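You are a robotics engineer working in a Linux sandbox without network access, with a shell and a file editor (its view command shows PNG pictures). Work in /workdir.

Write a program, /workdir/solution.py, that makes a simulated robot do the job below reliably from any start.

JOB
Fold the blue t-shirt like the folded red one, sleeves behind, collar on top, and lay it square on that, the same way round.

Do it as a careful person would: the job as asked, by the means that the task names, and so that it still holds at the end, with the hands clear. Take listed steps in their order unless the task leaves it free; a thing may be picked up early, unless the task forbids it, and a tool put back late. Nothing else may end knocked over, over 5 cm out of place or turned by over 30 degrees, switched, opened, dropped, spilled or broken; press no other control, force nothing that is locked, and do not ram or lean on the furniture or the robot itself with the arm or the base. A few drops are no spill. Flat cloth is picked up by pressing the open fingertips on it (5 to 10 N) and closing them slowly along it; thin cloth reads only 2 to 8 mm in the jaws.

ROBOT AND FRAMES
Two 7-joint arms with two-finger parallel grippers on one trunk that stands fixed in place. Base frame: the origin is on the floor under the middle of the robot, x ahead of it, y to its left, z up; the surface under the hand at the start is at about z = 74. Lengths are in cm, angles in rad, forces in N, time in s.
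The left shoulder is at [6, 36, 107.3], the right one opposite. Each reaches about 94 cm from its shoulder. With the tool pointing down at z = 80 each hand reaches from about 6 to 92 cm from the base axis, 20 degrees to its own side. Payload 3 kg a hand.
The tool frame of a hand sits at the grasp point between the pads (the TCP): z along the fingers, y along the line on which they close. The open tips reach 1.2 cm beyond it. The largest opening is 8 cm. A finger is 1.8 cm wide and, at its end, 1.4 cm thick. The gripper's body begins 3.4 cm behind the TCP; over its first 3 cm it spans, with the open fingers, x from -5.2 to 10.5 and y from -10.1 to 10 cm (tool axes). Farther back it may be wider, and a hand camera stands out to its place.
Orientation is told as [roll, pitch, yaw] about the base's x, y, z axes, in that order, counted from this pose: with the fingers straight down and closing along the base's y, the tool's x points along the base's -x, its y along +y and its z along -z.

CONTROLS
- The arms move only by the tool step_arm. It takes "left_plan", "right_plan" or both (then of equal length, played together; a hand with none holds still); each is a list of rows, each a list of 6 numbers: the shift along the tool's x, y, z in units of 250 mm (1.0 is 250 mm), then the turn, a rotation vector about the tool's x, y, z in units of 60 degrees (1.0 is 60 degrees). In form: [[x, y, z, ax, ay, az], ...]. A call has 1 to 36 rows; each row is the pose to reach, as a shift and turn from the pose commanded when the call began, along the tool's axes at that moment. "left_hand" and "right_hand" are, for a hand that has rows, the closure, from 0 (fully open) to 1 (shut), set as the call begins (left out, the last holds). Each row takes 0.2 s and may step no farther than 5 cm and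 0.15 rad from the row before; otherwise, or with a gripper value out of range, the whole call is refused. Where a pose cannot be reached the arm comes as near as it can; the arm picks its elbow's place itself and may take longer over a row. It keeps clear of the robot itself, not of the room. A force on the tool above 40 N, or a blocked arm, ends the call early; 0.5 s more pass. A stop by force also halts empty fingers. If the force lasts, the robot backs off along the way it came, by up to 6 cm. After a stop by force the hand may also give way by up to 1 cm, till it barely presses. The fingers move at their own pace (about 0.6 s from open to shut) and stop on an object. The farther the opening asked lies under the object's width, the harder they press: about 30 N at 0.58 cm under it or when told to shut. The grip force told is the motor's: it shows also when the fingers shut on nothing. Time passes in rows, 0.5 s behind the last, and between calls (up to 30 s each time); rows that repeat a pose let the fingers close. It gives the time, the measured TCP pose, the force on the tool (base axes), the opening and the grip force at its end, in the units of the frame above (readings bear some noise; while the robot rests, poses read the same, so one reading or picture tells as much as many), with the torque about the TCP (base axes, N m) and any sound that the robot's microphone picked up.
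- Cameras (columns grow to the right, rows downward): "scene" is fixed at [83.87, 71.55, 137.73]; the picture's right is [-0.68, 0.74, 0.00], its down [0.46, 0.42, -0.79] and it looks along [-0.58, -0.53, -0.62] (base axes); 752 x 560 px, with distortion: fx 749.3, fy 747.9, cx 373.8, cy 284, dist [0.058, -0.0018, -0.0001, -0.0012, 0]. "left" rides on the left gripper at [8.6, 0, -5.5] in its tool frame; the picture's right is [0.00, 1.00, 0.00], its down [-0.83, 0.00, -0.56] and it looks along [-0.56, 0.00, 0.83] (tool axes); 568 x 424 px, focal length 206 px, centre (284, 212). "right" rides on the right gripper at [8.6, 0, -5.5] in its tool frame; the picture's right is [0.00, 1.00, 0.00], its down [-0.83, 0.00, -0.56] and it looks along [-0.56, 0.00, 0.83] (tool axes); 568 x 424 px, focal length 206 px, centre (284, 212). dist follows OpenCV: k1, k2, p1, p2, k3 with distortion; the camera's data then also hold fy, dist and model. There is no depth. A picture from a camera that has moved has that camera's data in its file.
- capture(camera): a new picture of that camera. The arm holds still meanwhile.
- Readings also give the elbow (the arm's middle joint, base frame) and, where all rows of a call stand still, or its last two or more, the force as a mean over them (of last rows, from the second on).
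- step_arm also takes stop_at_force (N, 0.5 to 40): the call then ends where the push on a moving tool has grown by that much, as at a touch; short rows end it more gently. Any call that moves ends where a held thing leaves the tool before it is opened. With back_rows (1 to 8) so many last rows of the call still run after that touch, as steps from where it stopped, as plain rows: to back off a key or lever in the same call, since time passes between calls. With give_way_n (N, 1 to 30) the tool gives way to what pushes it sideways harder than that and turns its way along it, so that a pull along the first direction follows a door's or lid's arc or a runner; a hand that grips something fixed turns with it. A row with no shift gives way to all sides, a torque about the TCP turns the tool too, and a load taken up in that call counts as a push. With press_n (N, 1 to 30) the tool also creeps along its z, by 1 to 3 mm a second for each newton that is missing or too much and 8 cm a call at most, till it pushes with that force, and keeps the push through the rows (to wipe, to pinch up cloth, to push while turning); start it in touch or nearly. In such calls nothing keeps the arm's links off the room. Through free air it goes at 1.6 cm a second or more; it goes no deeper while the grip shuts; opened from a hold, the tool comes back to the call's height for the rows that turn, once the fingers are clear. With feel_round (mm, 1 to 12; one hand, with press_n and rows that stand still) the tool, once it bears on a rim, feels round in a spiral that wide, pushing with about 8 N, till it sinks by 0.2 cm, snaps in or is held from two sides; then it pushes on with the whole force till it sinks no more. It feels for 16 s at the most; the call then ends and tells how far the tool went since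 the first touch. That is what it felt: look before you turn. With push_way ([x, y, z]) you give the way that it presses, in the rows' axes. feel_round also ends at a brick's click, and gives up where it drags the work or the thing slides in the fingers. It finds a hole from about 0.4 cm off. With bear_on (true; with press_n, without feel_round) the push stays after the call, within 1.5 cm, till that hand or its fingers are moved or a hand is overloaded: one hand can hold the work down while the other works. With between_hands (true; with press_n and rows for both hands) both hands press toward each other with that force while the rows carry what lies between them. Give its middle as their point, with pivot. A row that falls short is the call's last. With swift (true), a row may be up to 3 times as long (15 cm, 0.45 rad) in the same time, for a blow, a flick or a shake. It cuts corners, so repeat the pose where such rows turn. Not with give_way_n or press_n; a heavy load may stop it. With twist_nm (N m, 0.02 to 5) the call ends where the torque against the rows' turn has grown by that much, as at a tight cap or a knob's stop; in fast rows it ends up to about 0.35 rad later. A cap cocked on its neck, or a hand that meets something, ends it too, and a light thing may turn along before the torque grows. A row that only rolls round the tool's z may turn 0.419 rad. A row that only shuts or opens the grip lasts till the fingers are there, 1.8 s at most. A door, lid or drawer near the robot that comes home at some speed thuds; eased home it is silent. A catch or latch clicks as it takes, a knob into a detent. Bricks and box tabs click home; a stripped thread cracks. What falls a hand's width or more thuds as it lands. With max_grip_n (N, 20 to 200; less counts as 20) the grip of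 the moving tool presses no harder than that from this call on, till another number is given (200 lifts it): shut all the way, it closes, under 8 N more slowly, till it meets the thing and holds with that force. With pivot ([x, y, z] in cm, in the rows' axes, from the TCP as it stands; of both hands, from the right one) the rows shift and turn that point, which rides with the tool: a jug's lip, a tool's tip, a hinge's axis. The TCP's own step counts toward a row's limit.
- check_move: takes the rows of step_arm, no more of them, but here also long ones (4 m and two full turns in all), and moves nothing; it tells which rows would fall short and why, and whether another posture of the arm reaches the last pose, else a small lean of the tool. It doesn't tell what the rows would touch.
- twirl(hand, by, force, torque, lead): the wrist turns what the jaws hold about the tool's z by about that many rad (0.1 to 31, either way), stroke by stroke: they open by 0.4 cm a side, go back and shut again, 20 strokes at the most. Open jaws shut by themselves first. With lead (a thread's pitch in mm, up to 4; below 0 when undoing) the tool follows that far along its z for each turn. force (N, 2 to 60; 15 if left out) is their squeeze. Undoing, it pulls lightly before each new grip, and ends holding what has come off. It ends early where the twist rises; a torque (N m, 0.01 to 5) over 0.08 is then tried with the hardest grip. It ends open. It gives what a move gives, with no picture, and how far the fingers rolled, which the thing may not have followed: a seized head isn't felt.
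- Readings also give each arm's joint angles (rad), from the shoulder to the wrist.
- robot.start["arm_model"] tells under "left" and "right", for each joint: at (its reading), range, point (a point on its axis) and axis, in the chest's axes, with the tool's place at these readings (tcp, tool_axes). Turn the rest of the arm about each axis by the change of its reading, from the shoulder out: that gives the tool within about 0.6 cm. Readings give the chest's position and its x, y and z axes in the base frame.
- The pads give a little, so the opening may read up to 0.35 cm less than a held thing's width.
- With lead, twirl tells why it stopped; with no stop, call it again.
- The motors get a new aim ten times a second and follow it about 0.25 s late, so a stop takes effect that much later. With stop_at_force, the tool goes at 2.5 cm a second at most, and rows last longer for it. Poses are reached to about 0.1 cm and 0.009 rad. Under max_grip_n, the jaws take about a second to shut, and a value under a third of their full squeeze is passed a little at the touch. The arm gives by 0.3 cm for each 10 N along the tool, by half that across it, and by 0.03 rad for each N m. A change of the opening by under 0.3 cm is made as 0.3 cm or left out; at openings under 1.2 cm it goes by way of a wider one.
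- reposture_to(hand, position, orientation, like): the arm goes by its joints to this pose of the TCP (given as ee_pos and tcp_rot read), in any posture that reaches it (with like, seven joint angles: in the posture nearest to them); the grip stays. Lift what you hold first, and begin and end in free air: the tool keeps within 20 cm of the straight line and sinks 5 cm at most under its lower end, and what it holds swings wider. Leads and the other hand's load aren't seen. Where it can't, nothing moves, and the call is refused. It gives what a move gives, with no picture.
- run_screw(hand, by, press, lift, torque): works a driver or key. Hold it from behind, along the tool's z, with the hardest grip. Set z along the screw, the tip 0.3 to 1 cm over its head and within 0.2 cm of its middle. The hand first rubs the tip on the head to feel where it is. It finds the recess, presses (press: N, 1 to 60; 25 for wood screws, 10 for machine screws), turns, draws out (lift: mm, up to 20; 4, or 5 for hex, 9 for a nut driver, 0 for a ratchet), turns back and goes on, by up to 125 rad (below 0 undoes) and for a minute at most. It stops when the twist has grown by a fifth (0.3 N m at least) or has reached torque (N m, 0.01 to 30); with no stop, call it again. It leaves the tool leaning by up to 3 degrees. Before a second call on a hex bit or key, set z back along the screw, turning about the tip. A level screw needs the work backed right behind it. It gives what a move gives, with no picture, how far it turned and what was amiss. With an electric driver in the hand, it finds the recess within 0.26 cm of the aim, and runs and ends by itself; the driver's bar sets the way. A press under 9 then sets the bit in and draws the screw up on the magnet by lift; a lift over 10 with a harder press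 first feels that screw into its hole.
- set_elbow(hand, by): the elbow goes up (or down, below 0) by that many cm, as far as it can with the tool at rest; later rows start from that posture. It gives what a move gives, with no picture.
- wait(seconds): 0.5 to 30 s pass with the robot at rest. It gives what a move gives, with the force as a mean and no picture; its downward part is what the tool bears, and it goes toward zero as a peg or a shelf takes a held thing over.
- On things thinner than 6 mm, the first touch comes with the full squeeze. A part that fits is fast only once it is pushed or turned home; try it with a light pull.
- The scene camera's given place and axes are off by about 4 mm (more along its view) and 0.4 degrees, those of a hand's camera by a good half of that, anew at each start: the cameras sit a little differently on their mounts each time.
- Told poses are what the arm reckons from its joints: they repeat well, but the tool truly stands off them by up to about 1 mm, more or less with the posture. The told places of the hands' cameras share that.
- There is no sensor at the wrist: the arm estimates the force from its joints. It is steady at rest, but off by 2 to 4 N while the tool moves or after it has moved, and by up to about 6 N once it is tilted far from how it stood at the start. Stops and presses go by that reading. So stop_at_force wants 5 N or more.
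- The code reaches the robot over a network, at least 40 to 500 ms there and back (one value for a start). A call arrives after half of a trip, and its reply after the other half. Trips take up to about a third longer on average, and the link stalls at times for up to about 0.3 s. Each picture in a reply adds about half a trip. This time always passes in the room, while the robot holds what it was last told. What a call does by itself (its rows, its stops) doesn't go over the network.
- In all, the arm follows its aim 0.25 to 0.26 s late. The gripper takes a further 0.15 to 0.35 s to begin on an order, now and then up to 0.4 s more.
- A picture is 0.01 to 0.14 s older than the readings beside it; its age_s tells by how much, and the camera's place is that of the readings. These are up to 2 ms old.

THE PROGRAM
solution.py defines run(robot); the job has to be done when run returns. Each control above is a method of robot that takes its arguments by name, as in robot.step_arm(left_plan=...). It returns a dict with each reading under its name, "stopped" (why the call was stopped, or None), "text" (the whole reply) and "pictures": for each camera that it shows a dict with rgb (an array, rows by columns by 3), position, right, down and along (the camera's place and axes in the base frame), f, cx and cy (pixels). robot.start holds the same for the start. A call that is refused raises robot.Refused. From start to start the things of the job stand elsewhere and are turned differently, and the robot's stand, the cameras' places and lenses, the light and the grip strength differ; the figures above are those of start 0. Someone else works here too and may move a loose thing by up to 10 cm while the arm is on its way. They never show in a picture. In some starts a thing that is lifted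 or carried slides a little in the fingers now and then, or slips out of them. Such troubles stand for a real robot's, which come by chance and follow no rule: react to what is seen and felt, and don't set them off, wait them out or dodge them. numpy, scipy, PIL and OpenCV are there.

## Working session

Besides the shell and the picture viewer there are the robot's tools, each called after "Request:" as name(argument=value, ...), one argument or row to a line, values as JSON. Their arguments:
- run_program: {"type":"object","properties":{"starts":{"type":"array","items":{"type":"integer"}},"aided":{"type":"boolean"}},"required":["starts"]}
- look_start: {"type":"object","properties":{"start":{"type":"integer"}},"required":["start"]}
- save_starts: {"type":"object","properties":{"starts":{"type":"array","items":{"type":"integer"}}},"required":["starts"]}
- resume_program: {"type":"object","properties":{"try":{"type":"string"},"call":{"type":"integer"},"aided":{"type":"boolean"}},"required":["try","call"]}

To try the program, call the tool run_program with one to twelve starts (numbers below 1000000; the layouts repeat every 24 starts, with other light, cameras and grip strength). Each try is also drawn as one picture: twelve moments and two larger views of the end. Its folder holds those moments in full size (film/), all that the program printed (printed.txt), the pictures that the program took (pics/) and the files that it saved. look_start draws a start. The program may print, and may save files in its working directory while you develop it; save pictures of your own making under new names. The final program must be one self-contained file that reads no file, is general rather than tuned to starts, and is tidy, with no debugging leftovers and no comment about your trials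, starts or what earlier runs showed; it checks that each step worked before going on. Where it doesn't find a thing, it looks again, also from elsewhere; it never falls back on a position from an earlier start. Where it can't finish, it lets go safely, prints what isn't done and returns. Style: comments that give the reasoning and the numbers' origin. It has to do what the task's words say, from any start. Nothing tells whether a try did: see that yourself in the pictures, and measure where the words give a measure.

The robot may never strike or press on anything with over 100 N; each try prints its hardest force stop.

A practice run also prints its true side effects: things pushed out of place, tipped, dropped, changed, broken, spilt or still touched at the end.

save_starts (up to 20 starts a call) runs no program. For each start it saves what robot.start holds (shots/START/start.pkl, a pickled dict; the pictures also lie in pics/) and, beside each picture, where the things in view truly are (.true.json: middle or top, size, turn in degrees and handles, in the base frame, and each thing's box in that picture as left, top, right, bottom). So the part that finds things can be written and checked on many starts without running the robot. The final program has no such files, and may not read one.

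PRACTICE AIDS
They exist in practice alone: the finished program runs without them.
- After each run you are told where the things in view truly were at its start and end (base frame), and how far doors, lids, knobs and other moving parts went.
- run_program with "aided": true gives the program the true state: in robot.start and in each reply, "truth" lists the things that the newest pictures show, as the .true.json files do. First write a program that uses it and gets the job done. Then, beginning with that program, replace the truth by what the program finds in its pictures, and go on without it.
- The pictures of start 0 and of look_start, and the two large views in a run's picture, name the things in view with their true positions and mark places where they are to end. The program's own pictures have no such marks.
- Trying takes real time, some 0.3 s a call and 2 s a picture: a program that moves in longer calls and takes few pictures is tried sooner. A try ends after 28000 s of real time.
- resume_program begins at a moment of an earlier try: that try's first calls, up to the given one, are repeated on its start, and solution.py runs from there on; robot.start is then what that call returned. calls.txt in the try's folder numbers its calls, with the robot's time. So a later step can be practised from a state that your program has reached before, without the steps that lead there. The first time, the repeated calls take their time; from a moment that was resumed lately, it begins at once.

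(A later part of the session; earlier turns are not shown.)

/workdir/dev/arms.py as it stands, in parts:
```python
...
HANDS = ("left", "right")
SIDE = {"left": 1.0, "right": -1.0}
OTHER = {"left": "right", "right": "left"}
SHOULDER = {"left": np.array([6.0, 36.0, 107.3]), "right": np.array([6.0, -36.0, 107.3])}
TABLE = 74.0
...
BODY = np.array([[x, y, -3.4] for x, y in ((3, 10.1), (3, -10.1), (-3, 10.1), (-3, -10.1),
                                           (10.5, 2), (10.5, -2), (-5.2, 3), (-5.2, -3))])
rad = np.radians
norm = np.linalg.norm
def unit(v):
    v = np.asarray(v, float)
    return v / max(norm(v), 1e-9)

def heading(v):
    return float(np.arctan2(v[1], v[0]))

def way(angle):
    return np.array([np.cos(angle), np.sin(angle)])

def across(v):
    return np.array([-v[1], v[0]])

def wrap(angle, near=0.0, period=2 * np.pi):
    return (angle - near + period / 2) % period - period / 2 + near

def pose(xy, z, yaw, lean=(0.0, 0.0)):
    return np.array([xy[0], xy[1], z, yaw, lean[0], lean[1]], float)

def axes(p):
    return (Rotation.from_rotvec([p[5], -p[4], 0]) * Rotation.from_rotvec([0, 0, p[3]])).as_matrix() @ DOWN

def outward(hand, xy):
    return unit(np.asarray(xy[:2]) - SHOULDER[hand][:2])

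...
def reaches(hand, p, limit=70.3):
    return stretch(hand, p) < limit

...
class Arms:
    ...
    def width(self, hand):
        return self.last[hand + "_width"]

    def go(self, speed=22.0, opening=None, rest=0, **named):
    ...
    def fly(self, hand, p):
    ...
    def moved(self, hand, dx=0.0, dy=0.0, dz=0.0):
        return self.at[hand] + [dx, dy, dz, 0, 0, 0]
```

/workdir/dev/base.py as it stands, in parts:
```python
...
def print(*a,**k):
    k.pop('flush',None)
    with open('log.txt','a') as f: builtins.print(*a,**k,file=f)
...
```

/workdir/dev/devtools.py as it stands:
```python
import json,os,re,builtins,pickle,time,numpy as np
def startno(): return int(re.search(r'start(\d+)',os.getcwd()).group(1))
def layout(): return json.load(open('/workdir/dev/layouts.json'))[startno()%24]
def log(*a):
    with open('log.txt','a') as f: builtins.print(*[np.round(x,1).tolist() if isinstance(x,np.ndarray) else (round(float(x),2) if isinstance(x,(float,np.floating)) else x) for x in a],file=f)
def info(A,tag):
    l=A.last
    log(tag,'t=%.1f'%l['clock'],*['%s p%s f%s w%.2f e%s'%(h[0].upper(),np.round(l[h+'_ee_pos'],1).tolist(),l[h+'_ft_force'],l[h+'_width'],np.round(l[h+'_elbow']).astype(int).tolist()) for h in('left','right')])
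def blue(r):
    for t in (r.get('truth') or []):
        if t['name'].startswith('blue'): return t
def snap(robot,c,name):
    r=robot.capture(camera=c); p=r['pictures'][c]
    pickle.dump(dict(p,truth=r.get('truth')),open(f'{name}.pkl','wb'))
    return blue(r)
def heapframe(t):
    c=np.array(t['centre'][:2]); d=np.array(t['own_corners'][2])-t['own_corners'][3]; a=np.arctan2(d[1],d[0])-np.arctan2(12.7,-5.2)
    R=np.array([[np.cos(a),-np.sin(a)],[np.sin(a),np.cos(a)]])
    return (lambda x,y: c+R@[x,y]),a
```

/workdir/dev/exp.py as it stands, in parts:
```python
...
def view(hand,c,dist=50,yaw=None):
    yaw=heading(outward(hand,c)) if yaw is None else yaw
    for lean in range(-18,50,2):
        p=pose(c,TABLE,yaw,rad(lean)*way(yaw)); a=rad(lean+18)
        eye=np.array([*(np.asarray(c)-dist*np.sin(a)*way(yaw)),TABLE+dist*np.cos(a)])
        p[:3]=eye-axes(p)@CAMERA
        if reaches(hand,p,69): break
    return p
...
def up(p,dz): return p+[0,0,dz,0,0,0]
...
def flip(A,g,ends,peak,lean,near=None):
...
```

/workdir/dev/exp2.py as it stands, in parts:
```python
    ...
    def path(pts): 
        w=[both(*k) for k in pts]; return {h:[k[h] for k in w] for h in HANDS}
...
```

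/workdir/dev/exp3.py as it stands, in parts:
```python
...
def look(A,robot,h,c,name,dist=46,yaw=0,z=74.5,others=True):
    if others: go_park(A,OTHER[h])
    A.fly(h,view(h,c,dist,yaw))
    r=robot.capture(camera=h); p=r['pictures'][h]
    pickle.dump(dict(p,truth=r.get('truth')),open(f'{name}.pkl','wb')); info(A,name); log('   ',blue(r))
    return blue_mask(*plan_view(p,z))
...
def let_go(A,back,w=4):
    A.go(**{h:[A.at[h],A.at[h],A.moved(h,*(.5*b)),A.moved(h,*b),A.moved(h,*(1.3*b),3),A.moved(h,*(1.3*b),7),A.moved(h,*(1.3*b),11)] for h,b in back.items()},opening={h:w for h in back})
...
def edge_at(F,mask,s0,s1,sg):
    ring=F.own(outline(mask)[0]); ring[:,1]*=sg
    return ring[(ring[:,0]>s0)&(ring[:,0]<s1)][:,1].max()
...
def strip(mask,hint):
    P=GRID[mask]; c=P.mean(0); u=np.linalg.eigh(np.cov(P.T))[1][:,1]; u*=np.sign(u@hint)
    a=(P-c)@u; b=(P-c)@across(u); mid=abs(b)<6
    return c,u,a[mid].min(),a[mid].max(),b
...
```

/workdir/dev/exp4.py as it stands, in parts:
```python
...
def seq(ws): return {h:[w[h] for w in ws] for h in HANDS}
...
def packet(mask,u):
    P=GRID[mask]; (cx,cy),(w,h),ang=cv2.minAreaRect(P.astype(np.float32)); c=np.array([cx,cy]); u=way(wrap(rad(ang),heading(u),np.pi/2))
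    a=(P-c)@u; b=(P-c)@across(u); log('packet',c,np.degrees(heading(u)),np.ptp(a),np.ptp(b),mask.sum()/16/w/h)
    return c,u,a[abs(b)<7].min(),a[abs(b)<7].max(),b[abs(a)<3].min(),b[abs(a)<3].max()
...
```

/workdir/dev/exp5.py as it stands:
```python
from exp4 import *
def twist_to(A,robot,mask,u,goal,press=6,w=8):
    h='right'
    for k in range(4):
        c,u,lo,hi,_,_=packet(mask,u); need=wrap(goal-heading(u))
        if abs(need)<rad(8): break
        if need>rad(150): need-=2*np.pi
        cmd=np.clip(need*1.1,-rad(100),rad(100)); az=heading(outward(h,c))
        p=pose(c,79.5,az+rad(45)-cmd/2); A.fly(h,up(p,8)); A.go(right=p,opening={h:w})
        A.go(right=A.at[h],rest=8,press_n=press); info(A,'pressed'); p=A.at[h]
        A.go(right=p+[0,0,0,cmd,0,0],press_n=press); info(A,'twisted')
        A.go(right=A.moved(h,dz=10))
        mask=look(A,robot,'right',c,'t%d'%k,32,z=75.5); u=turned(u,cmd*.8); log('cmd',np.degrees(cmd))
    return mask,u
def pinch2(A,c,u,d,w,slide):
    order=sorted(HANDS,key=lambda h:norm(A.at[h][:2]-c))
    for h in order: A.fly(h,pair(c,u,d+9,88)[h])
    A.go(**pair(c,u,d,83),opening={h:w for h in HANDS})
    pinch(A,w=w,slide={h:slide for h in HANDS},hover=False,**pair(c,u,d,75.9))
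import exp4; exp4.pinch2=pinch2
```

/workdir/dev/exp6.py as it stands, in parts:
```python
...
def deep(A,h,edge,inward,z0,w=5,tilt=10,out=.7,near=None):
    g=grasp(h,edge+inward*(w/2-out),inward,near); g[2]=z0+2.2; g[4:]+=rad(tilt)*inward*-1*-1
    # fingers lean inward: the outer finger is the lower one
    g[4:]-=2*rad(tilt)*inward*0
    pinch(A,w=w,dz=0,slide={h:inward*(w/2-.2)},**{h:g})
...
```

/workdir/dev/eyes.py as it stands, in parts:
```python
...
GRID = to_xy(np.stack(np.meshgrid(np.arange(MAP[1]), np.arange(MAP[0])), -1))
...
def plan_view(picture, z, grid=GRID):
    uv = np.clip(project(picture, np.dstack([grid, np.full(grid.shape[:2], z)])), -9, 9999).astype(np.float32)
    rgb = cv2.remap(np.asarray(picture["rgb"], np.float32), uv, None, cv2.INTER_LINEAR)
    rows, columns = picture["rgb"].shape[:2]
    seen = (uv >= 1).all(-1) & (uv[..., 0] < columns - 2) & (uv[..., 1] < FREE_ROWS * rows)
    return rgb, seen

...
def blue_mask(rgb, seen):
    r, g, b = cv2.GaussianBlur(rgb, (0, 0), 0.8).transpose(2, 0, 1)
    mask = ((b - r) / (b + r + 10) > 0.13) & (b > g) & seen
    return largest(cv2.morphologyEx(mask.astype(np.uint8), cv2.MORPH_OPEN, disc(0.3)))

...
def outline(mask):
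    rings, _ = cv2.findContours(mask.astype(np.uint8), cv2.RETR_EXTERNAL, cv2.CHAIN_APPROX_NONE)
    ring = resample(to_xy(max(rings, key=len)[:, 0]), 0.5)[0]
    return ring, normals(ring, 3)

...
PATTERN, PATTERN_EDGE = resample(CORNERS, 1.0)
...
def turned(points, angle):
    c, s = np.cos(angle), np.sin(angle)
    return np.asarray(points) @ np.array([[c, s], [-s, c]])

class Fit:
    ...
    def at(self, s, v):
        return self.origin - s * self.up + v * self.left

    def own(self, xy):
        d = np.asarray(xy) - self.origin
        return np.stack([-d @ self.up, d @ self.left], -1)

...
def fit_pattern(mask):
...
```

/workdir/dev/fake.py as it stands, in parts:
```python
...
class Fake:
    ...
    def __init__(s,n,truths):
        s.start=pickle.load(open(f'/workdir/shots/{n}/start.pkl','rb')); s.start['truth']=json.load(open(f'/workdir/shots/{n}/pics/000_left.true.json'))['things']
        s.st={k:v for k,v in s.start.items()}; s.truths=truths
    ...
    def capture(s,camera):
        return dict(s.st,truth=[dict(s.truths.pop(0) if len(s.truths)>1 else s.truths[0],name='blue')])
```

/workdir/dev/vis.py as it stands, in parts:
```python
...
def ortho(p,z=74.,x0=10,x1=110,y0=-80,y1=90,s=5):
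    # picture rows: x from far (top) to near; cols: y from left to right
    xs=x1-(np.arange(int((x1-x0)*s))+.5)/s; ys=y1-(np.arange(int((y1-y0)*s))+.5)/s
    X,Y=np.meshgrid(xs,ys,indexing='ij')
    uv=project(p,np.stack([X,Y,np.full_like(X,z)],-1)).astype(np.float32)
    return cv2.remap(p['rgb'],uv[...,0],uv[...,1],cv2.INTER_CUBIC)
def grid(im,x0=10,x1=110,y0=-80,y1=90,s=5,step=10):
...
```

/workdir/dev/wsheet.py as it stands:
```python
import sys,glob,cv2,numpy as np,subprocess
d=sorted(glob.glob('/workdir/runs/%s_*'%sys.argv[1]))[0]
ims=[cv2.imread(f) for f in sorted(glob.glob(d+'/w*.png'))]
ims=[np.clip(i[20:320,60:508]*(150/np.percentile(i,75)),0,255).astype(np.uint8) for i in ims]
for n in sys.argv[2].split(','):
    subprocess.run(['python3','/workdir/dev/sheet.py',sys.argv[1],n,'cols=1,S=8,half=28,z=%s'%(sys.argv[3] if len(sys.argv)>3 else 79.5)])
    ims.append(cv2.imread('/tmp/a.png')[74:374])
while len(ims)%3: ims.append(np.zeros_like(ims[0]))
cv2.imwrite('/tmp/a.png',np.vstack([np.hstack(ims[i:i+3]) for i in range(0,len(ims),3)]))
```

```bash
cd /workdir; cat runs/015_start5/log.txt | cut -c1-300; python3 dev/wsheet.py 015 d2
```

```text
c1 t=172.6 L p[42.0, 36.0, 106.0] f[-0.9, 0.3, -1.4] w3.77 e[-4, 36, 138] R p[66.5, 8.0, 99.0] f[-0.8, 0.0, -0.6] w3.79 e[29, -20, 124]
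    {'name': 'blue t-shirt', 'centre': [64.5, 8.5, 75.3], 'corners': [[54.9, 17.8, 74.8], [54.9, -0.7, 75.8], [75.8, -0.6, 74.9], [75.7, 17.7, 75.0]], 'top_z': 78.5, 'own_corners': [[73.3, 5.3, 75.4], [72.2, 12.0, 76.1], [67.9, 12.0, 75.0], [66.9, 4.6, 75.8]], 'lies_open': 0.29, 'neck': [76.8, 8.3, 
packet [65.6, 7.9] 0.0 22.25 18.75 0.9
hover t=174.4 L p[42.0, 36.0, 106.0] f[-1.1, 0.1, -0.3] w3.77 e[-4, 36, 138] R p[65.7, 1.0, 87.2] f[0.5, 0.0, -0.9] w3.79 e[29, -24, 127]
down t=177.2 L p[42.0, 36.0, 106.0] f[-1.5, -0.1, 0.0] w3.77 e[-4, 36, 138] R p[65.7, 1.1, 75.9] f[-0.1, -0.3, 4.8] w5.00 e[32, -22, 121]
closed t=179.7 L p[42.0, 36.0, 106.0] f[-1.2, -0.7, -0.6] w3.77 e[-4, 36, 138] R p[65.8, 3.5, 76.2] f[-0.1, 1.1, 7.5] w0.82 e[32, -21, 120]
w0 t=184.7 L p[53.0, 2.7, 99.7] f[-3.5, -0.1, -1.0] w3.77 e[19, 35, 137] R p[73.1, -15.2, 83.8] f[1.7, 1.5, -1.6] w0.78 e[32, -27, 124]
dragged t=189.3 L p[53.0, 2.7, 99.7] f[-2.3, -0.1, -1.1] w3.77 e[19, 35, 137] R p[73.9, -36.2, 80.9] f[1.3, -0.8, 2.7] w0.78 e[34, -35, 125]
d2 t=196.0 L p[42.0, 36.0, 106.0] f[-1.1, 0.2, -0.1] w3.77 e[-4, 36, 138] R p[76.5, -31.1, 100.8] f[0.6, 0.8, 0.0] w4.98 e[32, -34, 126]
    {'name': 'blue t-shirt', 'centre': [72.6, -30.8, 79.4], 'corners': [[62.7, -21.4, 78.7], [64.5, -40.5, 79.7], [83.4, -40.1, 78.3], [83.6, -21.3, 78.7]], 'top_z': 82.7, 'own_corners': [[81.4, -34.5, 79.3], [80.4, -26.5, 80.3], [76.0, -26.9, 79.2], [74.9, -34.7, 79.6]], 'lies_open': 0.29, 'neck': 
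```

View /tmp/a.png

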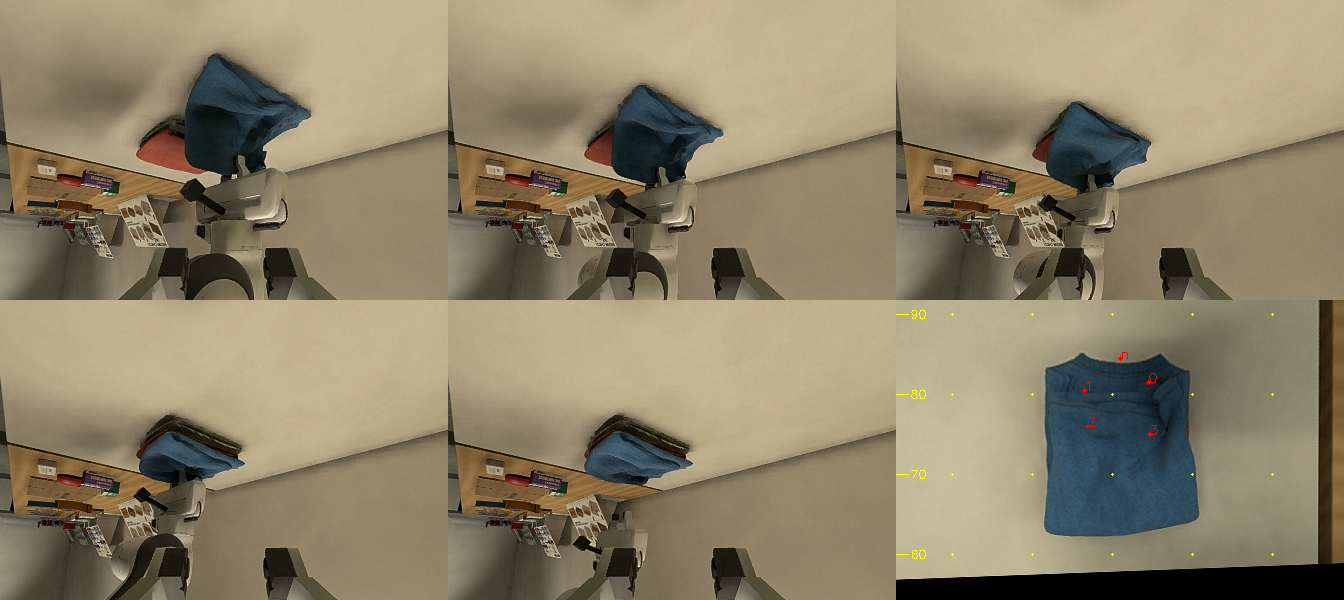

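```bash
cd /workdir; cat >> dev/exp6.py <<'E'
def side_flip(A,robot,mask,u,w=5,tilt=10,peak=15,speed=22):
    L=layout(); pa=rad(L['yaw']); pu=way(pa); pc=np.array(L['pile'][:2]); h='right'
    c,u,lo,hi,rt,lt=packet(mask,u); l=across(u); mid=c+u*(lo+hi)/2
    deep(A,h,mid+l*lt,-l,74,w=w,tilt=tilt); p=A.at[h]; held=w-.9; r=lt-rt-held; hinge=mid+l*rt
    yaw=p[3]+pa-heading(u); Q=lambda b,z:pose(pc+across(pu)*b,z,yaw)
    arc=[pose(hinge+l*r*np.cos(a),76+peak*np.sin(a),p[3]) for a in rad(np.array([20,45,70,95,120,140]))]
    A.go(right=arc+[Q(14,85),Q(1,84),Q(-4,82.5),Q(rt+held-.5,81)],speed=speed,rest=1); info(A,'dragged'); let_go(A,{h:-across(pu)*1.5},w)
    return look(A,robot,'right',pc,'d2',34,z=79.7,yaw=pa)
E
cat > solution.py <<'E'
import sys; sys.path.insert(0,'/workdir/dev')
from exp6 import *
@guard
def run(A,robot):
    m=look(A,robot,'right',(66,8),'c1',32,z=75.5)
    side_flip(A,robot,m,np.array([1.,0]),peak=13.5)
E
```

```text
(no output)
```

Request:
resume_program(
  try="011_start5",
  call=82,
  aided=true,
)

```text
start 5: the program ran to its end; ended at 189 s after 10 calls; force stops 0; side effects: none; picture: runs/016_start5/film.png
truly, at the start (base frame, cm): blue t-shirt middle [69.5, 9.6, 76.8], its own corners (two of the hem, then the upper outer ends) [[65.8, 6.0, 74.2], [67.0, 12.0, 74.2], [62.9, 13.4, 75.0], [72.0, 3.1, 74.1]], the middle of its top edge [75.0, 12.4, 75.5], 20% lying open; folded red t-shirt middle [73.7, -31.2, 77.1], turned -88.0 degrees; folded cream t-shirt middle [74.7, -30.7, 75.0], turned -90.0 degrees
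truly, at the end (base frame, cm): blue t-shirt middle [72.4, -29.1, 79.3], its own corners (two of the hem, then the upper outer ends) [[80.1, -21.6, 77.4], [80.3, -34.9, 78.6], [75.5, -35.0, 78.9], [73.7, -21.8, 77.9]], the middle of its top edge [83.7, -26.8, 78.3], 28% lying open; folded red t-shirt middle [73.9, -32.9, 77.1], turned -84.0 degrees; folded cream t-shirt middle [75.0, -31.2, 75.0], turned -89.0 degrees
```

```bash
cd /workdir; cat runs/016_start5/log.txt | cut -c1-300; python3 dev/wsheet.py 016 d2
```

```text
c1 t=172.6 L p[42.0, 36.0, 106.0] f[-0.9, 0.3, -1.4] w3.77 e[-4, 36, 138] R p[66.5, 8.0, 99.0] f[-0.8, 0.0, -0.6] w3.79 e[29, -20, 124]
    {'name': 'blue t-shirt', 'centre': [64.5, 8.5, 75.3], 'corners': [[54.9, 17.8, 74.8], [54.9, -0.7, 75.8], [75.8, -0.6, 74.9], [75.7, 17.7, 75.0]], 'top_z': 78.5, 'own_corners': [[73.3, 5.3, 75.4], [72.2, 12.0, 76.1], [67.9, 12.0, 75.0], [66.9, 4.6, 75.8]], 'lies_open': 0.29, 'neck': [76.8, 8.3, 
packet [65.6, 7.9] 0.0 22.25 18.75 0.9
hover t=174.0 L p[42.0, 36.0, 106.0] f[-1.5, 1.2, -0.2] w3.77 e[-4, 36, 138] R p[65.7, 15.2, 87.2] f[0.6, 1.2, 0.2] w3.79 e[29, -14, 115]
down t=176.9 L p[42.0, 36.0, 106.0] f[-1.4, 0.9, -0.9] w3.77 e[-4, 36, 138] R p[65.7, 15.2, 76.1] f[-0.8, 0.4, 5.3] w5.02 e[30, -14, 110]
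closed t=178.5 L p[42.0, 36.0, 106.0] f[-1.4, 0.9, -1.1] w3.77 e[-4, 36, 138] R p[65.7, 13.0, 76.3] f[-0.4, 1.8, 5.3] w0.77 e[30, -14, 113]
dragged t=183.5 L p[42.0, 36.0, 106.0] f[-1.9, 0.6, -1.1] w3.77 e[-4, 36, 138] R p[74.1, -36.2, 80.8] f[2.5, 5.3, 5.7] w0.77 e[34, -36, 125]
d2 t=188.4 L p[42.0, 36.0, 106.0] f[-2.3, 1.0, -1.4] w3.77 e[-4, 36, 138] R p[76.5, -31.1, 100.7] f[0.5, 0.9, -1.1] w5.00 e[32, -34, 126]
    {'name': 'blue t-shirt', 'centre': [72.4, -29.1, 79.3], 'corners': [[61.6, -23.2, 77.4], [70.1, -38.7, 80.5], [80.5, -39.9, 79.7], [80.5, -18.3, 74.8]], 'top_z': 85.5, 'own_corners': [[80.1, -21.6, 77.4], [80.3, -34.9, 78.6], [75.5, -35.0, 78.9], [73.7, -21.8, 77.9]], 'lies_open': 0.28, 'neck': 
```

View /tmp/a.png

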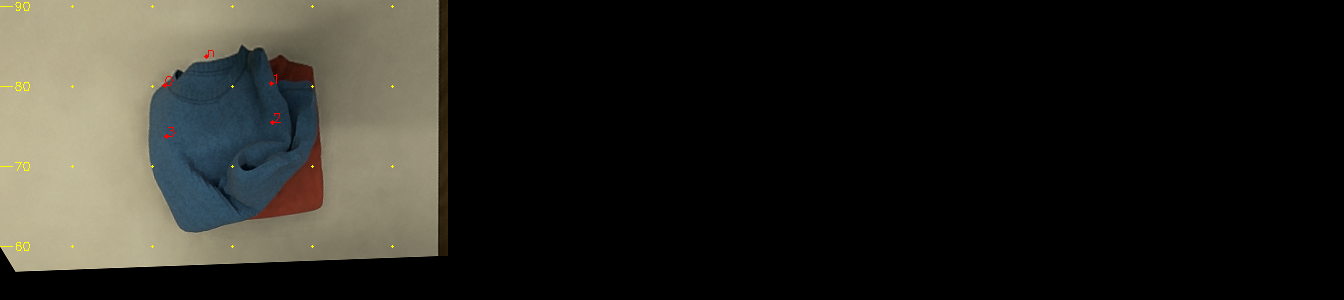

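```bash
cd /workdir; cat dev/vis.py; ls shots/5 shots/5/pics; python3 - <<'E'
import sys,pickle,json; sys.path.insert(0,'dev')
from vis import *
from devtools import heapframe
ims=[]
for n in (0,3,5,10):
    s=pickle.load(open(f'shots/{n}/start.pkl','rb'))
    p=s['pictures']['left']
    import glob
    t=[x for f in sorted(glob.glob(f'shots/{n}/pics/*.true.json')) for x in (lambda j:j if isinstance(j,list) else j.get('things',j))(json.load(open(f))) if x['name'].startswith('blue')][0]
    c=np.round(t['centre']); kw=dict(x0=c[0]-20,x1=c[0]+20,y0=c[1]-20,y1=c[1]+20,s=9)
    best=None
    for cam in ('left','right','scene'):
        im=ortho(s['pictures'][cam],75.5,**kw)
        k=(im[...,2].astype(int)-im[...,0]>20).sum()*(1.3 if cam!='scene' else 1)
        if best is None or k>best[0]: best=(k,im)
    im=best[1]; im=grid(np.clip(im*1.3,0,255).astype(np.uint8),**kw)
    H,a=heapframe(t)
    for k,P in enumerate(t['own_corners']+[t['neck'],H(0,-10)]):
        q=(int((kw['y1']-P[1])*9),int((kw['x1']-P[0])*9)); cv2.circle(im,q,2,(255,0,0),-1); cv2.putText(im,'0123nA'[k],q,0,.6,(255,0,0),2)
    ims.append(im)
cv2.imwrite('/tmp/a1.png',np.hstack(ims)[...,::-1])
E
python3 dev/sheet.py 010 a1 "cols=6,S=4,half=30,out='/tmp/a2.png'"; python3 -c "
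import cv2,numpy as np
cv2.imwrite('/tmp/a.png',np.vstack([cv2.imread('/tmp/a%d.png'%i) for i in (1,2)]))"
```

```text
import numpy as np, cv2
def project(p, P):
    P=np.asarray(P,float); d=P-np.asarray(p['position'])
    x=d@np.asarray(p['right']); y=d@np.asarray(p['down']); z=d@np.asarray(p['along'])
    zz=np.where(z>1e-3,z,1e-3)
    x=x/zz;y=y/zz
    if 'dist' in p:
        k1,k2,p1,p2,k3=p['dist']; r2=np.minimum(x*x+y*y,4)
        g=1+k1*r2+k2*r2**2+k3*r2**3
        x,y=x*g+2*p1*x*y+p2*(r2+2*x*x), y*g+p1*(r2+2*y*y)+2*p2*x*y
    u=p['f']*x+p['cx']; v=p.get('fy',p['f'])*y+p['cy']
    return np.stack([np.where(z>1e-3,u,-1e4),v],-1)
def ortho(p,z=74.,x0=10,x1=110,y0=-80,y1=90,s=5):
    # picture rows: x from far (top) to near; cols: y from left to right
    xs=x1-(np.arange(int((x1-x0)*s))+.5)/s; ys=y1-(np.arange(int((y1-y0)*s))+.5)/s
    X,Y=np.meshgrid(xs,ys,indexing='ij')
    uv=project(p,np.stack([X,Y,np.full_like(X,z)],-1)).astype(np.float32)
    return cv2.remap(p['rgb'],uv[...,0],uv[...,1],cv2.INTER_CUBIC)
def grid(im,x0=10,x1=110,y0=-80,y1=90,s=5,step=10):
    im=im.copy()
    for x in range(int(np.ceil(x0/step))*step,int(x1)+1,step):
        r=int((x1-x)*s); cv2.line(im,(0,r),(12,r),(255,255,0),1); cv2.putText(im,str(x),(14,r+4),0,.4,(255,255,0),1)
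        for y in range(int(np.ceil(y0/step))*step,int(y1)+1,step):
            cv2.circle(im,(int((y1-y)*s),r),1,(255,255,0),-1)
    for y in range(int(np.ceil(y0/step))*step,int(y1)+1,step):
        c=int((y1-y)*s); cv2.putText(im,str(y),(c-8,12),0,.4,(255,255,0),1)
    return im
shots/5:
pics
start.pkl

shots/5/pics:
000_left.json
000_left.png
000_left.true.json
000_right.json
000_right.png
000_right.true.json
000_scene.json
000_scene.png
000_scene.true.json
```

View /tmp/a.png

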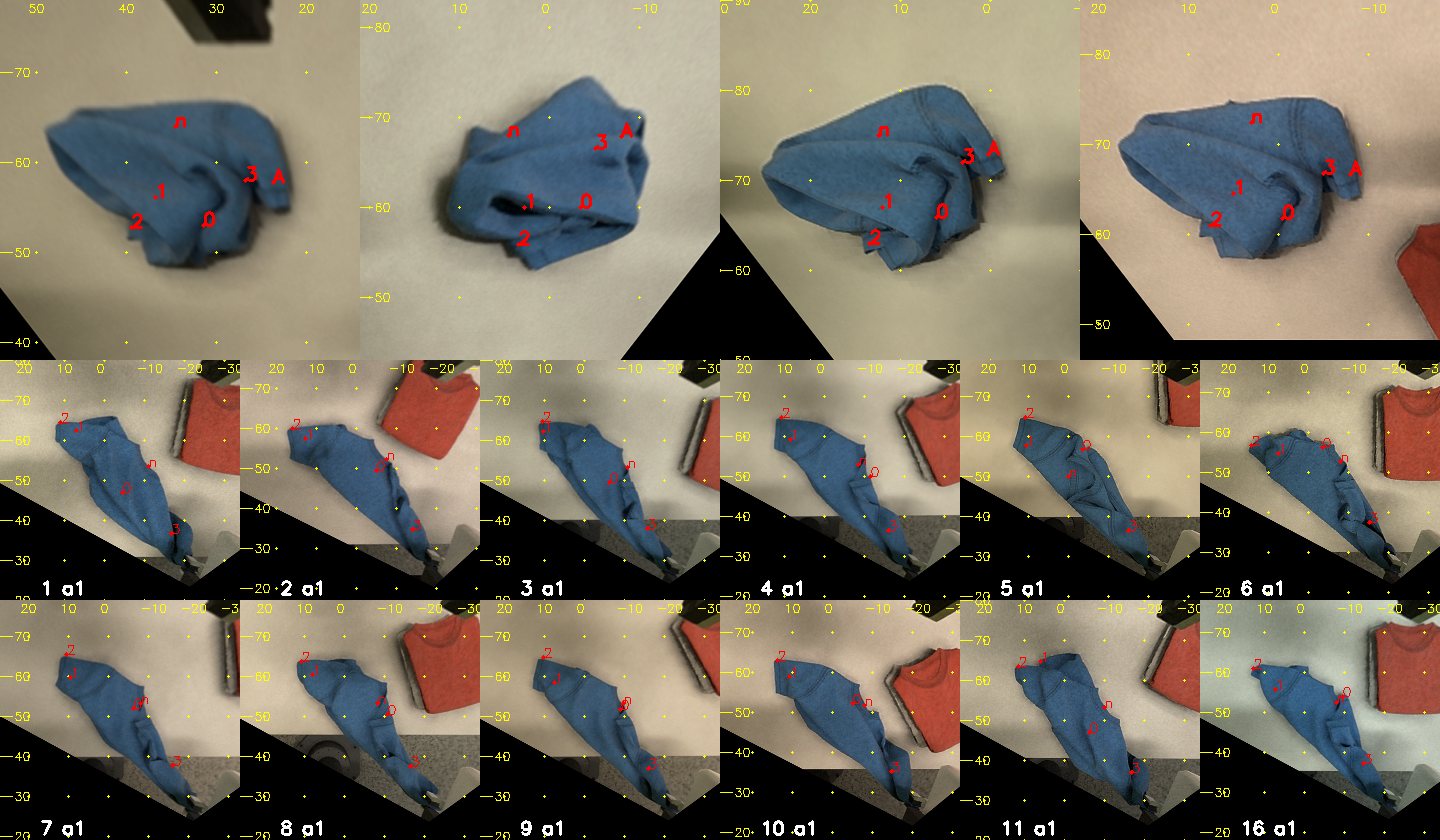

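```bash
cd /workdir; cat > dev/exp7.py <<'E'
from arms import *
from eyes import *
from devtools import *
from exp import view, up, flip
from exp3 import let_go, edge_at, strip
from exp4 import guard, seq
def park(h): return pose((42,SIDE[h]*36),106,0)
def go_park(A,h):
    if norm(A.at[h][:3]-park(h)[:3])>3: A.fly(h,park(h))
def look(A,robot,h,c,name,dist=46,yaw=0,z=74.5,others=True):
    if others: go_park(A,OTHER[h])
    A.fly(h,view(h,c,dist,yaw))
    r=robot.capture(camera=h); p=r['pictures'][h]
    pickle.dump(dict(p,truth=r.get('truth')),open(f'{name}.pkl','wb')); log(name,'t',r['clock'])
    return blue_mask(*plan_view(p,z))
class Room:
    def __init__(self):
        L=layout(); self.edge=L['edge']; self.wall=L['wall']; self.pile=np.array(L['pile'][:2]); self.yaw=rad(L['yaw'])
    def off_pile(self,xy):
        d=abs(turned(np.asarray(xy)[...,:2]-self.pile,-self.yaw))-[12.2,10.2]
        return norm(np.maximum(d,0),axis=-1)
    def clear(self,p,w):
        body=p[:3]+np.vstack([BODY,BODY*[1,.6,1]])@axes(p).T; tips=p[:3]+np.outer([-1,1],axes(p)[:,1])*(w/2+.7)
        return (body[:,2]>np.where(self.off_pile(body)<1,79,74.8)).all() and self.off_pile(tips).min()>1.5 and body[:,1].max()<self.wall-1.5
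    def place(self):
        best=None
        for a in rad(np.arange(-20,21,4)):
            for y in range(-10,50):
                for gap in (-2,0,1.5,3,5,7):
                    o=np.array([self.edge+gap,y]); P=lambda s,v:o+s*way(a)+v*across(way(a))
                    ring=o+turned(PATTERN,a+np.pi); far=lambda h,*q:max(norm(P(*k)-SHOULDER[h][:2]) for k in q)
                    reach=max(far('left',(41,14)),far('right',(41,-14)),1+min(far(h,(38,-15),(38,-5)) for h in HANDS))
                    cost=max(reach-76,0)**2+6*max(self.edge+3.5-ring[:,0].min(),0)**2+max(37-o[0],0)**2
                    cost+=5*max(7-self.off_pile(ring).min(),0)**2+5*max(ring[:,1].max()+13-self.wall,0)**2+.01*np.degrees(a)**2+.002*(y-8)**2
                    if best is None or cost<best[0]: best=(cost,o,a,reach,self.off_pile(ring).min(),ring[:,0].min()-self.edge)
        return best
def grasp(R,hand,xy,closing,near=None,tilt=0,w=4,swing=(0,)):
    az=heading(outward(hand,xy))
    for d in swing:
        c=turned(closing,rad(d)); yaw=wrap(heading(c)-np.pi/2,az if near is None else near,np.pi)
        s=np.sign(way(yaw)@outward(hand,xy))
        for t in range(0,46):
            p=pose(xy,TABLE+1.9,yaw,s*rad(t)*way(yaw)+rad(tilt)*c)
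            if reaches(hand,p): break
        if reaches(hand,p) and R.clear(up(p,-.4),w): return p
    log('no clear grasp',hand,xy,p); return p
def pinch(A,w=4.4,dz=0,slide={},hover=True,**t):
    for h,p in t.items():
        if hover: A.fly(h,up(p,11))
    A.go(**{h:[up(p,5),up(p,dz)] for h,p in t.items()},opening={h:w for h in t},speed=15)
    A.go(**{h:A.at[h] for h in t},rest=3,press_n=6); z={h:A.at[h][2] for h in t}
    A.go(**{h:[A.moved(h,*(k*slide.get(h,np.zeros(2)))) for k in (.3,.8,1)] for h in t},opening={h:0 for h in t},rest=2)
    log('  pinch',*[x for h in t for x in (h,A.at[h][:3],'z',z[h],'lean',np.degrees(A.at[h][4:]),'w',A.width(h))])
def hang(A,o,u,s,top,yaws):
    l=across(u); d=max(norm(A.at['left'][:2]-A.at['right'][:2])-3,26)
    A.go(**{h:[up(A.at[h],12),pose(o+s*u+SIDE[h]*l*d/2,top,yaws[h])] for h in HANDS})
    A.go(**{h:A.moved(h,*(7*SIDE[h]*l)) for h in HANDS},stop_at_force=5)
    d=norm(A.at['left'][:2]-A.at['right'][:2])-1.5; log('span',d,A.width('left'),A.width('right'))
    return lambda pts:{h:[pose(o+S*u+SIDE[h]*l*d/2,TABLE+Z,yaws[h]) for S,Z in pts] for h in HANDS}
def to_flat(A,robot,R,v):
    _,o,a,*rest=R.place(); log('place',o,np.degrees(a),*rest); u=way(a); l=across(u); e=R.edge
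    H,ha=heapframe(blue(robot.start))
    g=grasp(R,'left',H(0,-10),way(ha+np.pi/2),w=4.4,swing=(0,20,-20,40,-40,60,-60,90))
    go_park(A,'right')
    pinch(A,dz=.8,left=g)
    S=SHOULDER['left'][:2]
    az=next(z for z in rad(np.arange(-32,20)) if R.off_pile(S+np.outer(np.arange(40,85,2),way(z))).min()>11)
    r0=next(r for r in range(74,55,-1) if norm(S+r*way(az)-SHOULDER['right'][:2])<82 or r<63)
    Q=lambda r,z:pose(S+(r0+r)*way(az),z,az-rad(30))
    A.go(left=[up(A.at['left'],16),Q(0,122)],rest=1)
    A.go(left=[Q(10,121),Q(6,114),Q(-10,98),Q(-26,87),Q(-37,85)],speed=20)
    m=look(A,robot,'right',S+(r0-4)*way(az),'a1',40,None,others=False)
    P=GRID[m]; q=P[np.argmax(norm(P-A.at['left'][:2],axis=1))]; log('tip',q,blue(robot.capture(camera='right'))['own_corners'])
    q=q+2*unit(P[norm(P-q,axis=1)<5].mean(0)-q)
    pinch(A,dz=.5,right=grasp(R,'right',q,way(az),swing=(0,20,-20,40,-40)))
    o1=np.array([max(e,36),o[1]]); u1=way(a*.5)
    path=hang(A,o1,u1,4,TABLE+38,dict(left=rad(-50),right=rad(30)))
    A.go(**path([(3,33),(9,28),(20,18),(32,7),(36,3)]),speed=22)
    let_go(A,{h:u1 for h in HANDS})
    F=fit_pattern(look(A,robot,'left',o1+18*u1,'a2'))
    g={};sl={};yaws={}
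    for h in HANDS:
        sg=SIDE[h]*np.sign(F.left[1]); inward=unit(F.up-sg*F.left)
        g[h]=grasp(R,h,F.at(42.5,sg*15.5)+1.3*inward,inward,near=rad(20)*-SIDE[h]); sl[h]=1.5*inward
        yaws[h]=wrap(heading(outward(h,o+41*u+SIDE[h]*14*l)),g[h][3],np.pi)
    pinch(A,w=4,slide=sl,**g)
    path=hang(A,o,u,0,TABLE+48,yaws)
    A.go(**path([(-4,46),(1,40),(17,25),(34,9),(39.5,5),(41,3.5)]),speed=[22,40][v%2])
    let_go(A,{h:SIDE[h]*l for h in HANDS})
    return look(A,robot,'left',o+20*u,'a3')
def fold_one(A,R,start,inward,w,end,peak,lean):
    h=min(HANDS,key=lambda h:max(74,*[norm(q-SHOULDER[h][:2]) for q in (start,end)])+2*SIDE[h]*inward[1]); go_park(A,OTHER[h])
    g=grasp(R,h,start,inward,w=w,swing=(0,15,-15,30,-30))
    pinch(A,w=w,slide={h:inward*(w/2-.2)},**{h:g}); flip(A,{h:g},{h:end},peak,lean); let_go(A,{h:inward*1.5},w); return h
def folds(A,robot,R,mask):
    F=fit_pattern(mask); log('fit',F.origin,np.degrees(F.angle),F.hit.sum())
    w=3.8
    for sg in (1,-1):
        n='rl'[sg<0]; inward=-sg*F.left
        ring=F.own(outline(mask)[0]); end=ring[(abs(ring[:,1]-sg*10)<2),0].max(); s=end-4
        ve=edge_at(F,mask,s-1,s+.5,sg); f=8.6; held=ve-.8-w/2
        h=fold_one(A,R,F.at(s,sg*(ve-.8)),inward,w,F.at(s+.3,sg*(2*f-held+.6)),1.0,15)
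        mask=look(A,robot,h,F.at(22,sg*3),'b1'+n,42,others=False)
        F=Fit(*outline(mask),F.origin,F.angle); log('fit',F.origin,np.degrees(F.angle),F.hit.sum()); inward=-sg*F.left
        s,ds=14,1.8; ve=edge_at(F,mask,s-.5,s+.5,sg); f=9; held=ve-.8-w/2
        h=fold_one(A,R,F.at(s,sg*(ve-.8)),inward,w,F.at(s-ds,sg*(2*f-held+.8)),.9,25)
        mask=look(A,robot,h,F.at(22,0),'b2'+n,42,others=False)
        if sg>0: F=Fit(*outline(mask),F.origin,F.angle); log('fit',F.origin,np.degrees(F.angle),F.hit.sum())
    return mask
def pair(c,u,d,z,lean=22,fwd=0):
    l=across(u)
    return {h:pose(c+SIDE[h]*l*d,z,heading(u)-SIDE[h]*rad(90),-SIDE[h]*rad(lean)*l+rad(fwd)*u) for h in HANDS}
def half(A,robot,R,mask,v):
    c,u,lo,hi,b=strip(mask,(1,0)); l=across(u); P=GRID[mask]; a=(P-c)@u
    sh=np.mean([a[abs(b-k*6.5)<.9].min() for k in (-1,1)]); log('strip',c,np.degrees(heading(u)),lo,sh,hi,b.min(),b.max())
    w=4.6; d=6.3; fold=lo+22; m=c+u*(sh+w/2-.7)
    for h in sorted(HANDS,key=lambda h:norm(A.at[h][:2]-m)): A.fly(h,pair(m,u,d+9,88)[h])
    A.go(**pair(m,u,d,83),opening={h:w for h in HANDS})
    pinch(A,w=w,slide={h:u*(w/2-.2) for h in HANDS},hover=False,**pair(m,u,d,75.9,fwd=4)); held=sh+w-.9
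    pull=np.clip((c+u*(2*fold-held))[0]-70,0,12); c=c-pull*u
    A.go(**pair(c+u*held,u,d+.3,77.8))
    r=fold-held-.9; ws=[pair(c+u*(held+r*(1-np.cos(a)*.7-.3*(1-2*a/np.pi))),u,d+.3,77.8+[.85,.55][v//2%2]*r*np.sin(a)) for a in np.linspace(0,np.pi,8)[1:]]
    A.go(**seq(ws),speed=18,rest=1); back=u*1.5
    A.go(**{h:[A.at[h],A.at[h],A.moved(h,*(.5*back)),A.moved(h,*(back+SIDE[h]*l),2.5),A.moved(h,*(back+SIDE[h]*l*3),7),A.moved(h,*(back+SIDE[h]*l*9),11)] for h in HANDS},opening={h:w for h in HANDS})
    return look(A,robot,'right',c+u*(fold+11),'c1',32,z=75.5),u
def packet(mask,u):
    P=GRID[mask]; (cx,cy),(w,h),ang=cv2.minAreaRect(P.astype(np.float32)); c=np.array([cx,cy]); u=way(wrap(rad(ang),heading(u),np.pi/2))
    a=(P-c)@u; b=(P-c)@across(u); log('packet',c,np.degrees(heading(u)),np.ptp(a),np.ptp(b),mask.sum()/16/w/h)
    return c,u,a[abs(b)<7].min(),a[abs(b)<7].max(),b[abs(a)<3].min(),b[abs(a)<3].max()
def side_drag(A,robot,R,mask,u,w=5,T=13):
    pu=way(R.yaw); pl=across(pu); h='right'
    c,u,lo,hi,rt,lt=packet(mask,u); l=across(u); mid=c+u*((lo+hi)/2-.5)
    g=grasp(R,h,mid+l*(rt+w/2-.7),l,tilt=10,w=w); pinch(A,w=w,dz=.3,slide={h:l*(w/2-.2)},right=g)
    p=A.at[h]; a=p[:2]+T*l; b=R.pile-.5*pu+pl*((rt-lt)/2+w-1.4+T); k=norm(b-a)/3
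    t=np.linspace(0,1,15)[1:,None]; B=[a,a-k*l*.8,b+k*pl*1.3,b]
    P=(1-t)**3*B[0]+3*t*(1-t)**2*B[1]+3*t*t*(1-t)*B[2]+t**3*B[3]; D=(1-t)**2*(B[1]-B[0])+2*t*(1-t)*(B[2]-B[1])+t*t*(B[3]-B[2])
    ws=[]
    for q,d in zip(P,D):
        xy=q+T*unit(d); left=norm(q-b)
        ws.append(pose(xy,np.interp(left,[0,5,11,30,40],[81,82.5,84,84,80]),p[3]+wrap(heading(d)-heading(-l))))
    A.go(right=ws,speed=14,rest=1); let_go(A,{h:-pl*1.5},w)
    return look(A,robot,'right',R.pile,'d2',34,z=79.7,yaw=R.yaw)
E
cat > solution.py <<'E'
import sys; sys.path.insert(0,'/workdir/dev')
from exp7 import *
@guard
def run(A,robot):
    R=Room(); v=[1,2,3,5,8,10,11,12,13,23,0,21].index(startno())
    m=to_flat(A,robot,R,v)
    m=folds(A,robot,R,m)
    m,u=half(A,robot,R,m,v)
    side_drag(A,robot,R,m,u)
E
python3 - <<'E'
import sys,time; sys.path.insert(0,'/workdir/dev')
import exp7,json
from exp7 import *
for n in range(24):
    exp7.layout=lambda:json.load(open('/workdir/dev/layouts.json'))[n]
    t=time.time(); R=Room(); c,o,a,reach,off,gap=R.place(); print(n,R.edge,R.wall,'cost %.0f'%c,o,round(np.degrees(a)),'reach %.0f off %.1f gap %.1f'%(reach,off,gap),'%.1fs'%(time.time()-t))
E
```

```text
0 30 84 cost 85 [35 47] -20 reach 84 off 5.6 gap 3.5 0.3s
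1 30 64 cost 2 [37 21] -12 reach 77 off 13.5 gap 6.2 0.3s
2 30 64 cost 4 [37 27] -16 reach 77 off 6.8 gap 5.9 0.3s
3 40 54 cost 46 [43 20] -12 reach 82 off 16.5 gap 2.2 0.3s
4 40 54 cost 46 [43 20] -12 reach 82 off 14.5 gap 2.2 0.3s
5 40 59 cost 43 [43 24] -16 reach 81 off 18.2 gap 1.9 0.3s
6 30 54 cost 2 [37 20] -12 reach 77 off 10.9 gap 6.2 0.3s
7 40 54 cost 37 [43  3] -4 reach 82 off 7.2 gap 2.8 0.3s
8 45 69 cost 114 [48 25] -16 reach 86 off 12.5 gap 1.9 0.3s
9 40 54 cost 46 [43 20] -12 reach 82 off 16.8 gap 2.2 0.3s
10 35 59 cost 7 [40 24] -16 reach 78 off 12.6 gap 3.9 0.3s
11 40 54 cost 46 [43 20] -12 reach 82 off 14.3 gap 2.2 0.3s
12 40 54 cost 46 [43 20] -12 reach 82 off 12.6 gap 2.2 0.3s
13 35 54 cost 9 [40 21] -16 reach 78 off 16.1 gap 3.9 0.3s
14 40 54 cost 46 [43 20] -12 reach 82 off 12.4 gap 2.2 0.3s
15 35 59 cost 7 [40 24] -16 reach 78 off 9.6 gap 3.9 0.3s
16 35 59 cost 7 [40 24] -16 reach 78 off 13.1 gap 3.9 0.3s
17 30 54 cost 2 [37 20] -12 reach 77 off 12.5 gap 6.2 0.3s
18 40 54 cost 40 [43  3] -4 reach 82 off 6.2 gap 2.8 0.3s
19 30 54 cost 1 [37  7] -8 reach 76 off 8.7 gap 6.5 0.3s
20 40 54 cost 46 [43 20] -12 reach 82 off 12.1 gap 2.2 0.3s
21 35 59 cost 7 [40 24] -16 reach 78 off 7.7 gap 3.9 0.3s
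22 35 54 cost 9 [40 21] -16 reach 78 off 18.0 gap 3.9 0.3s
23 45 59 cost 114 [48 25] -16 reach 86 off 14.3 gap 1.9 0.3s
```

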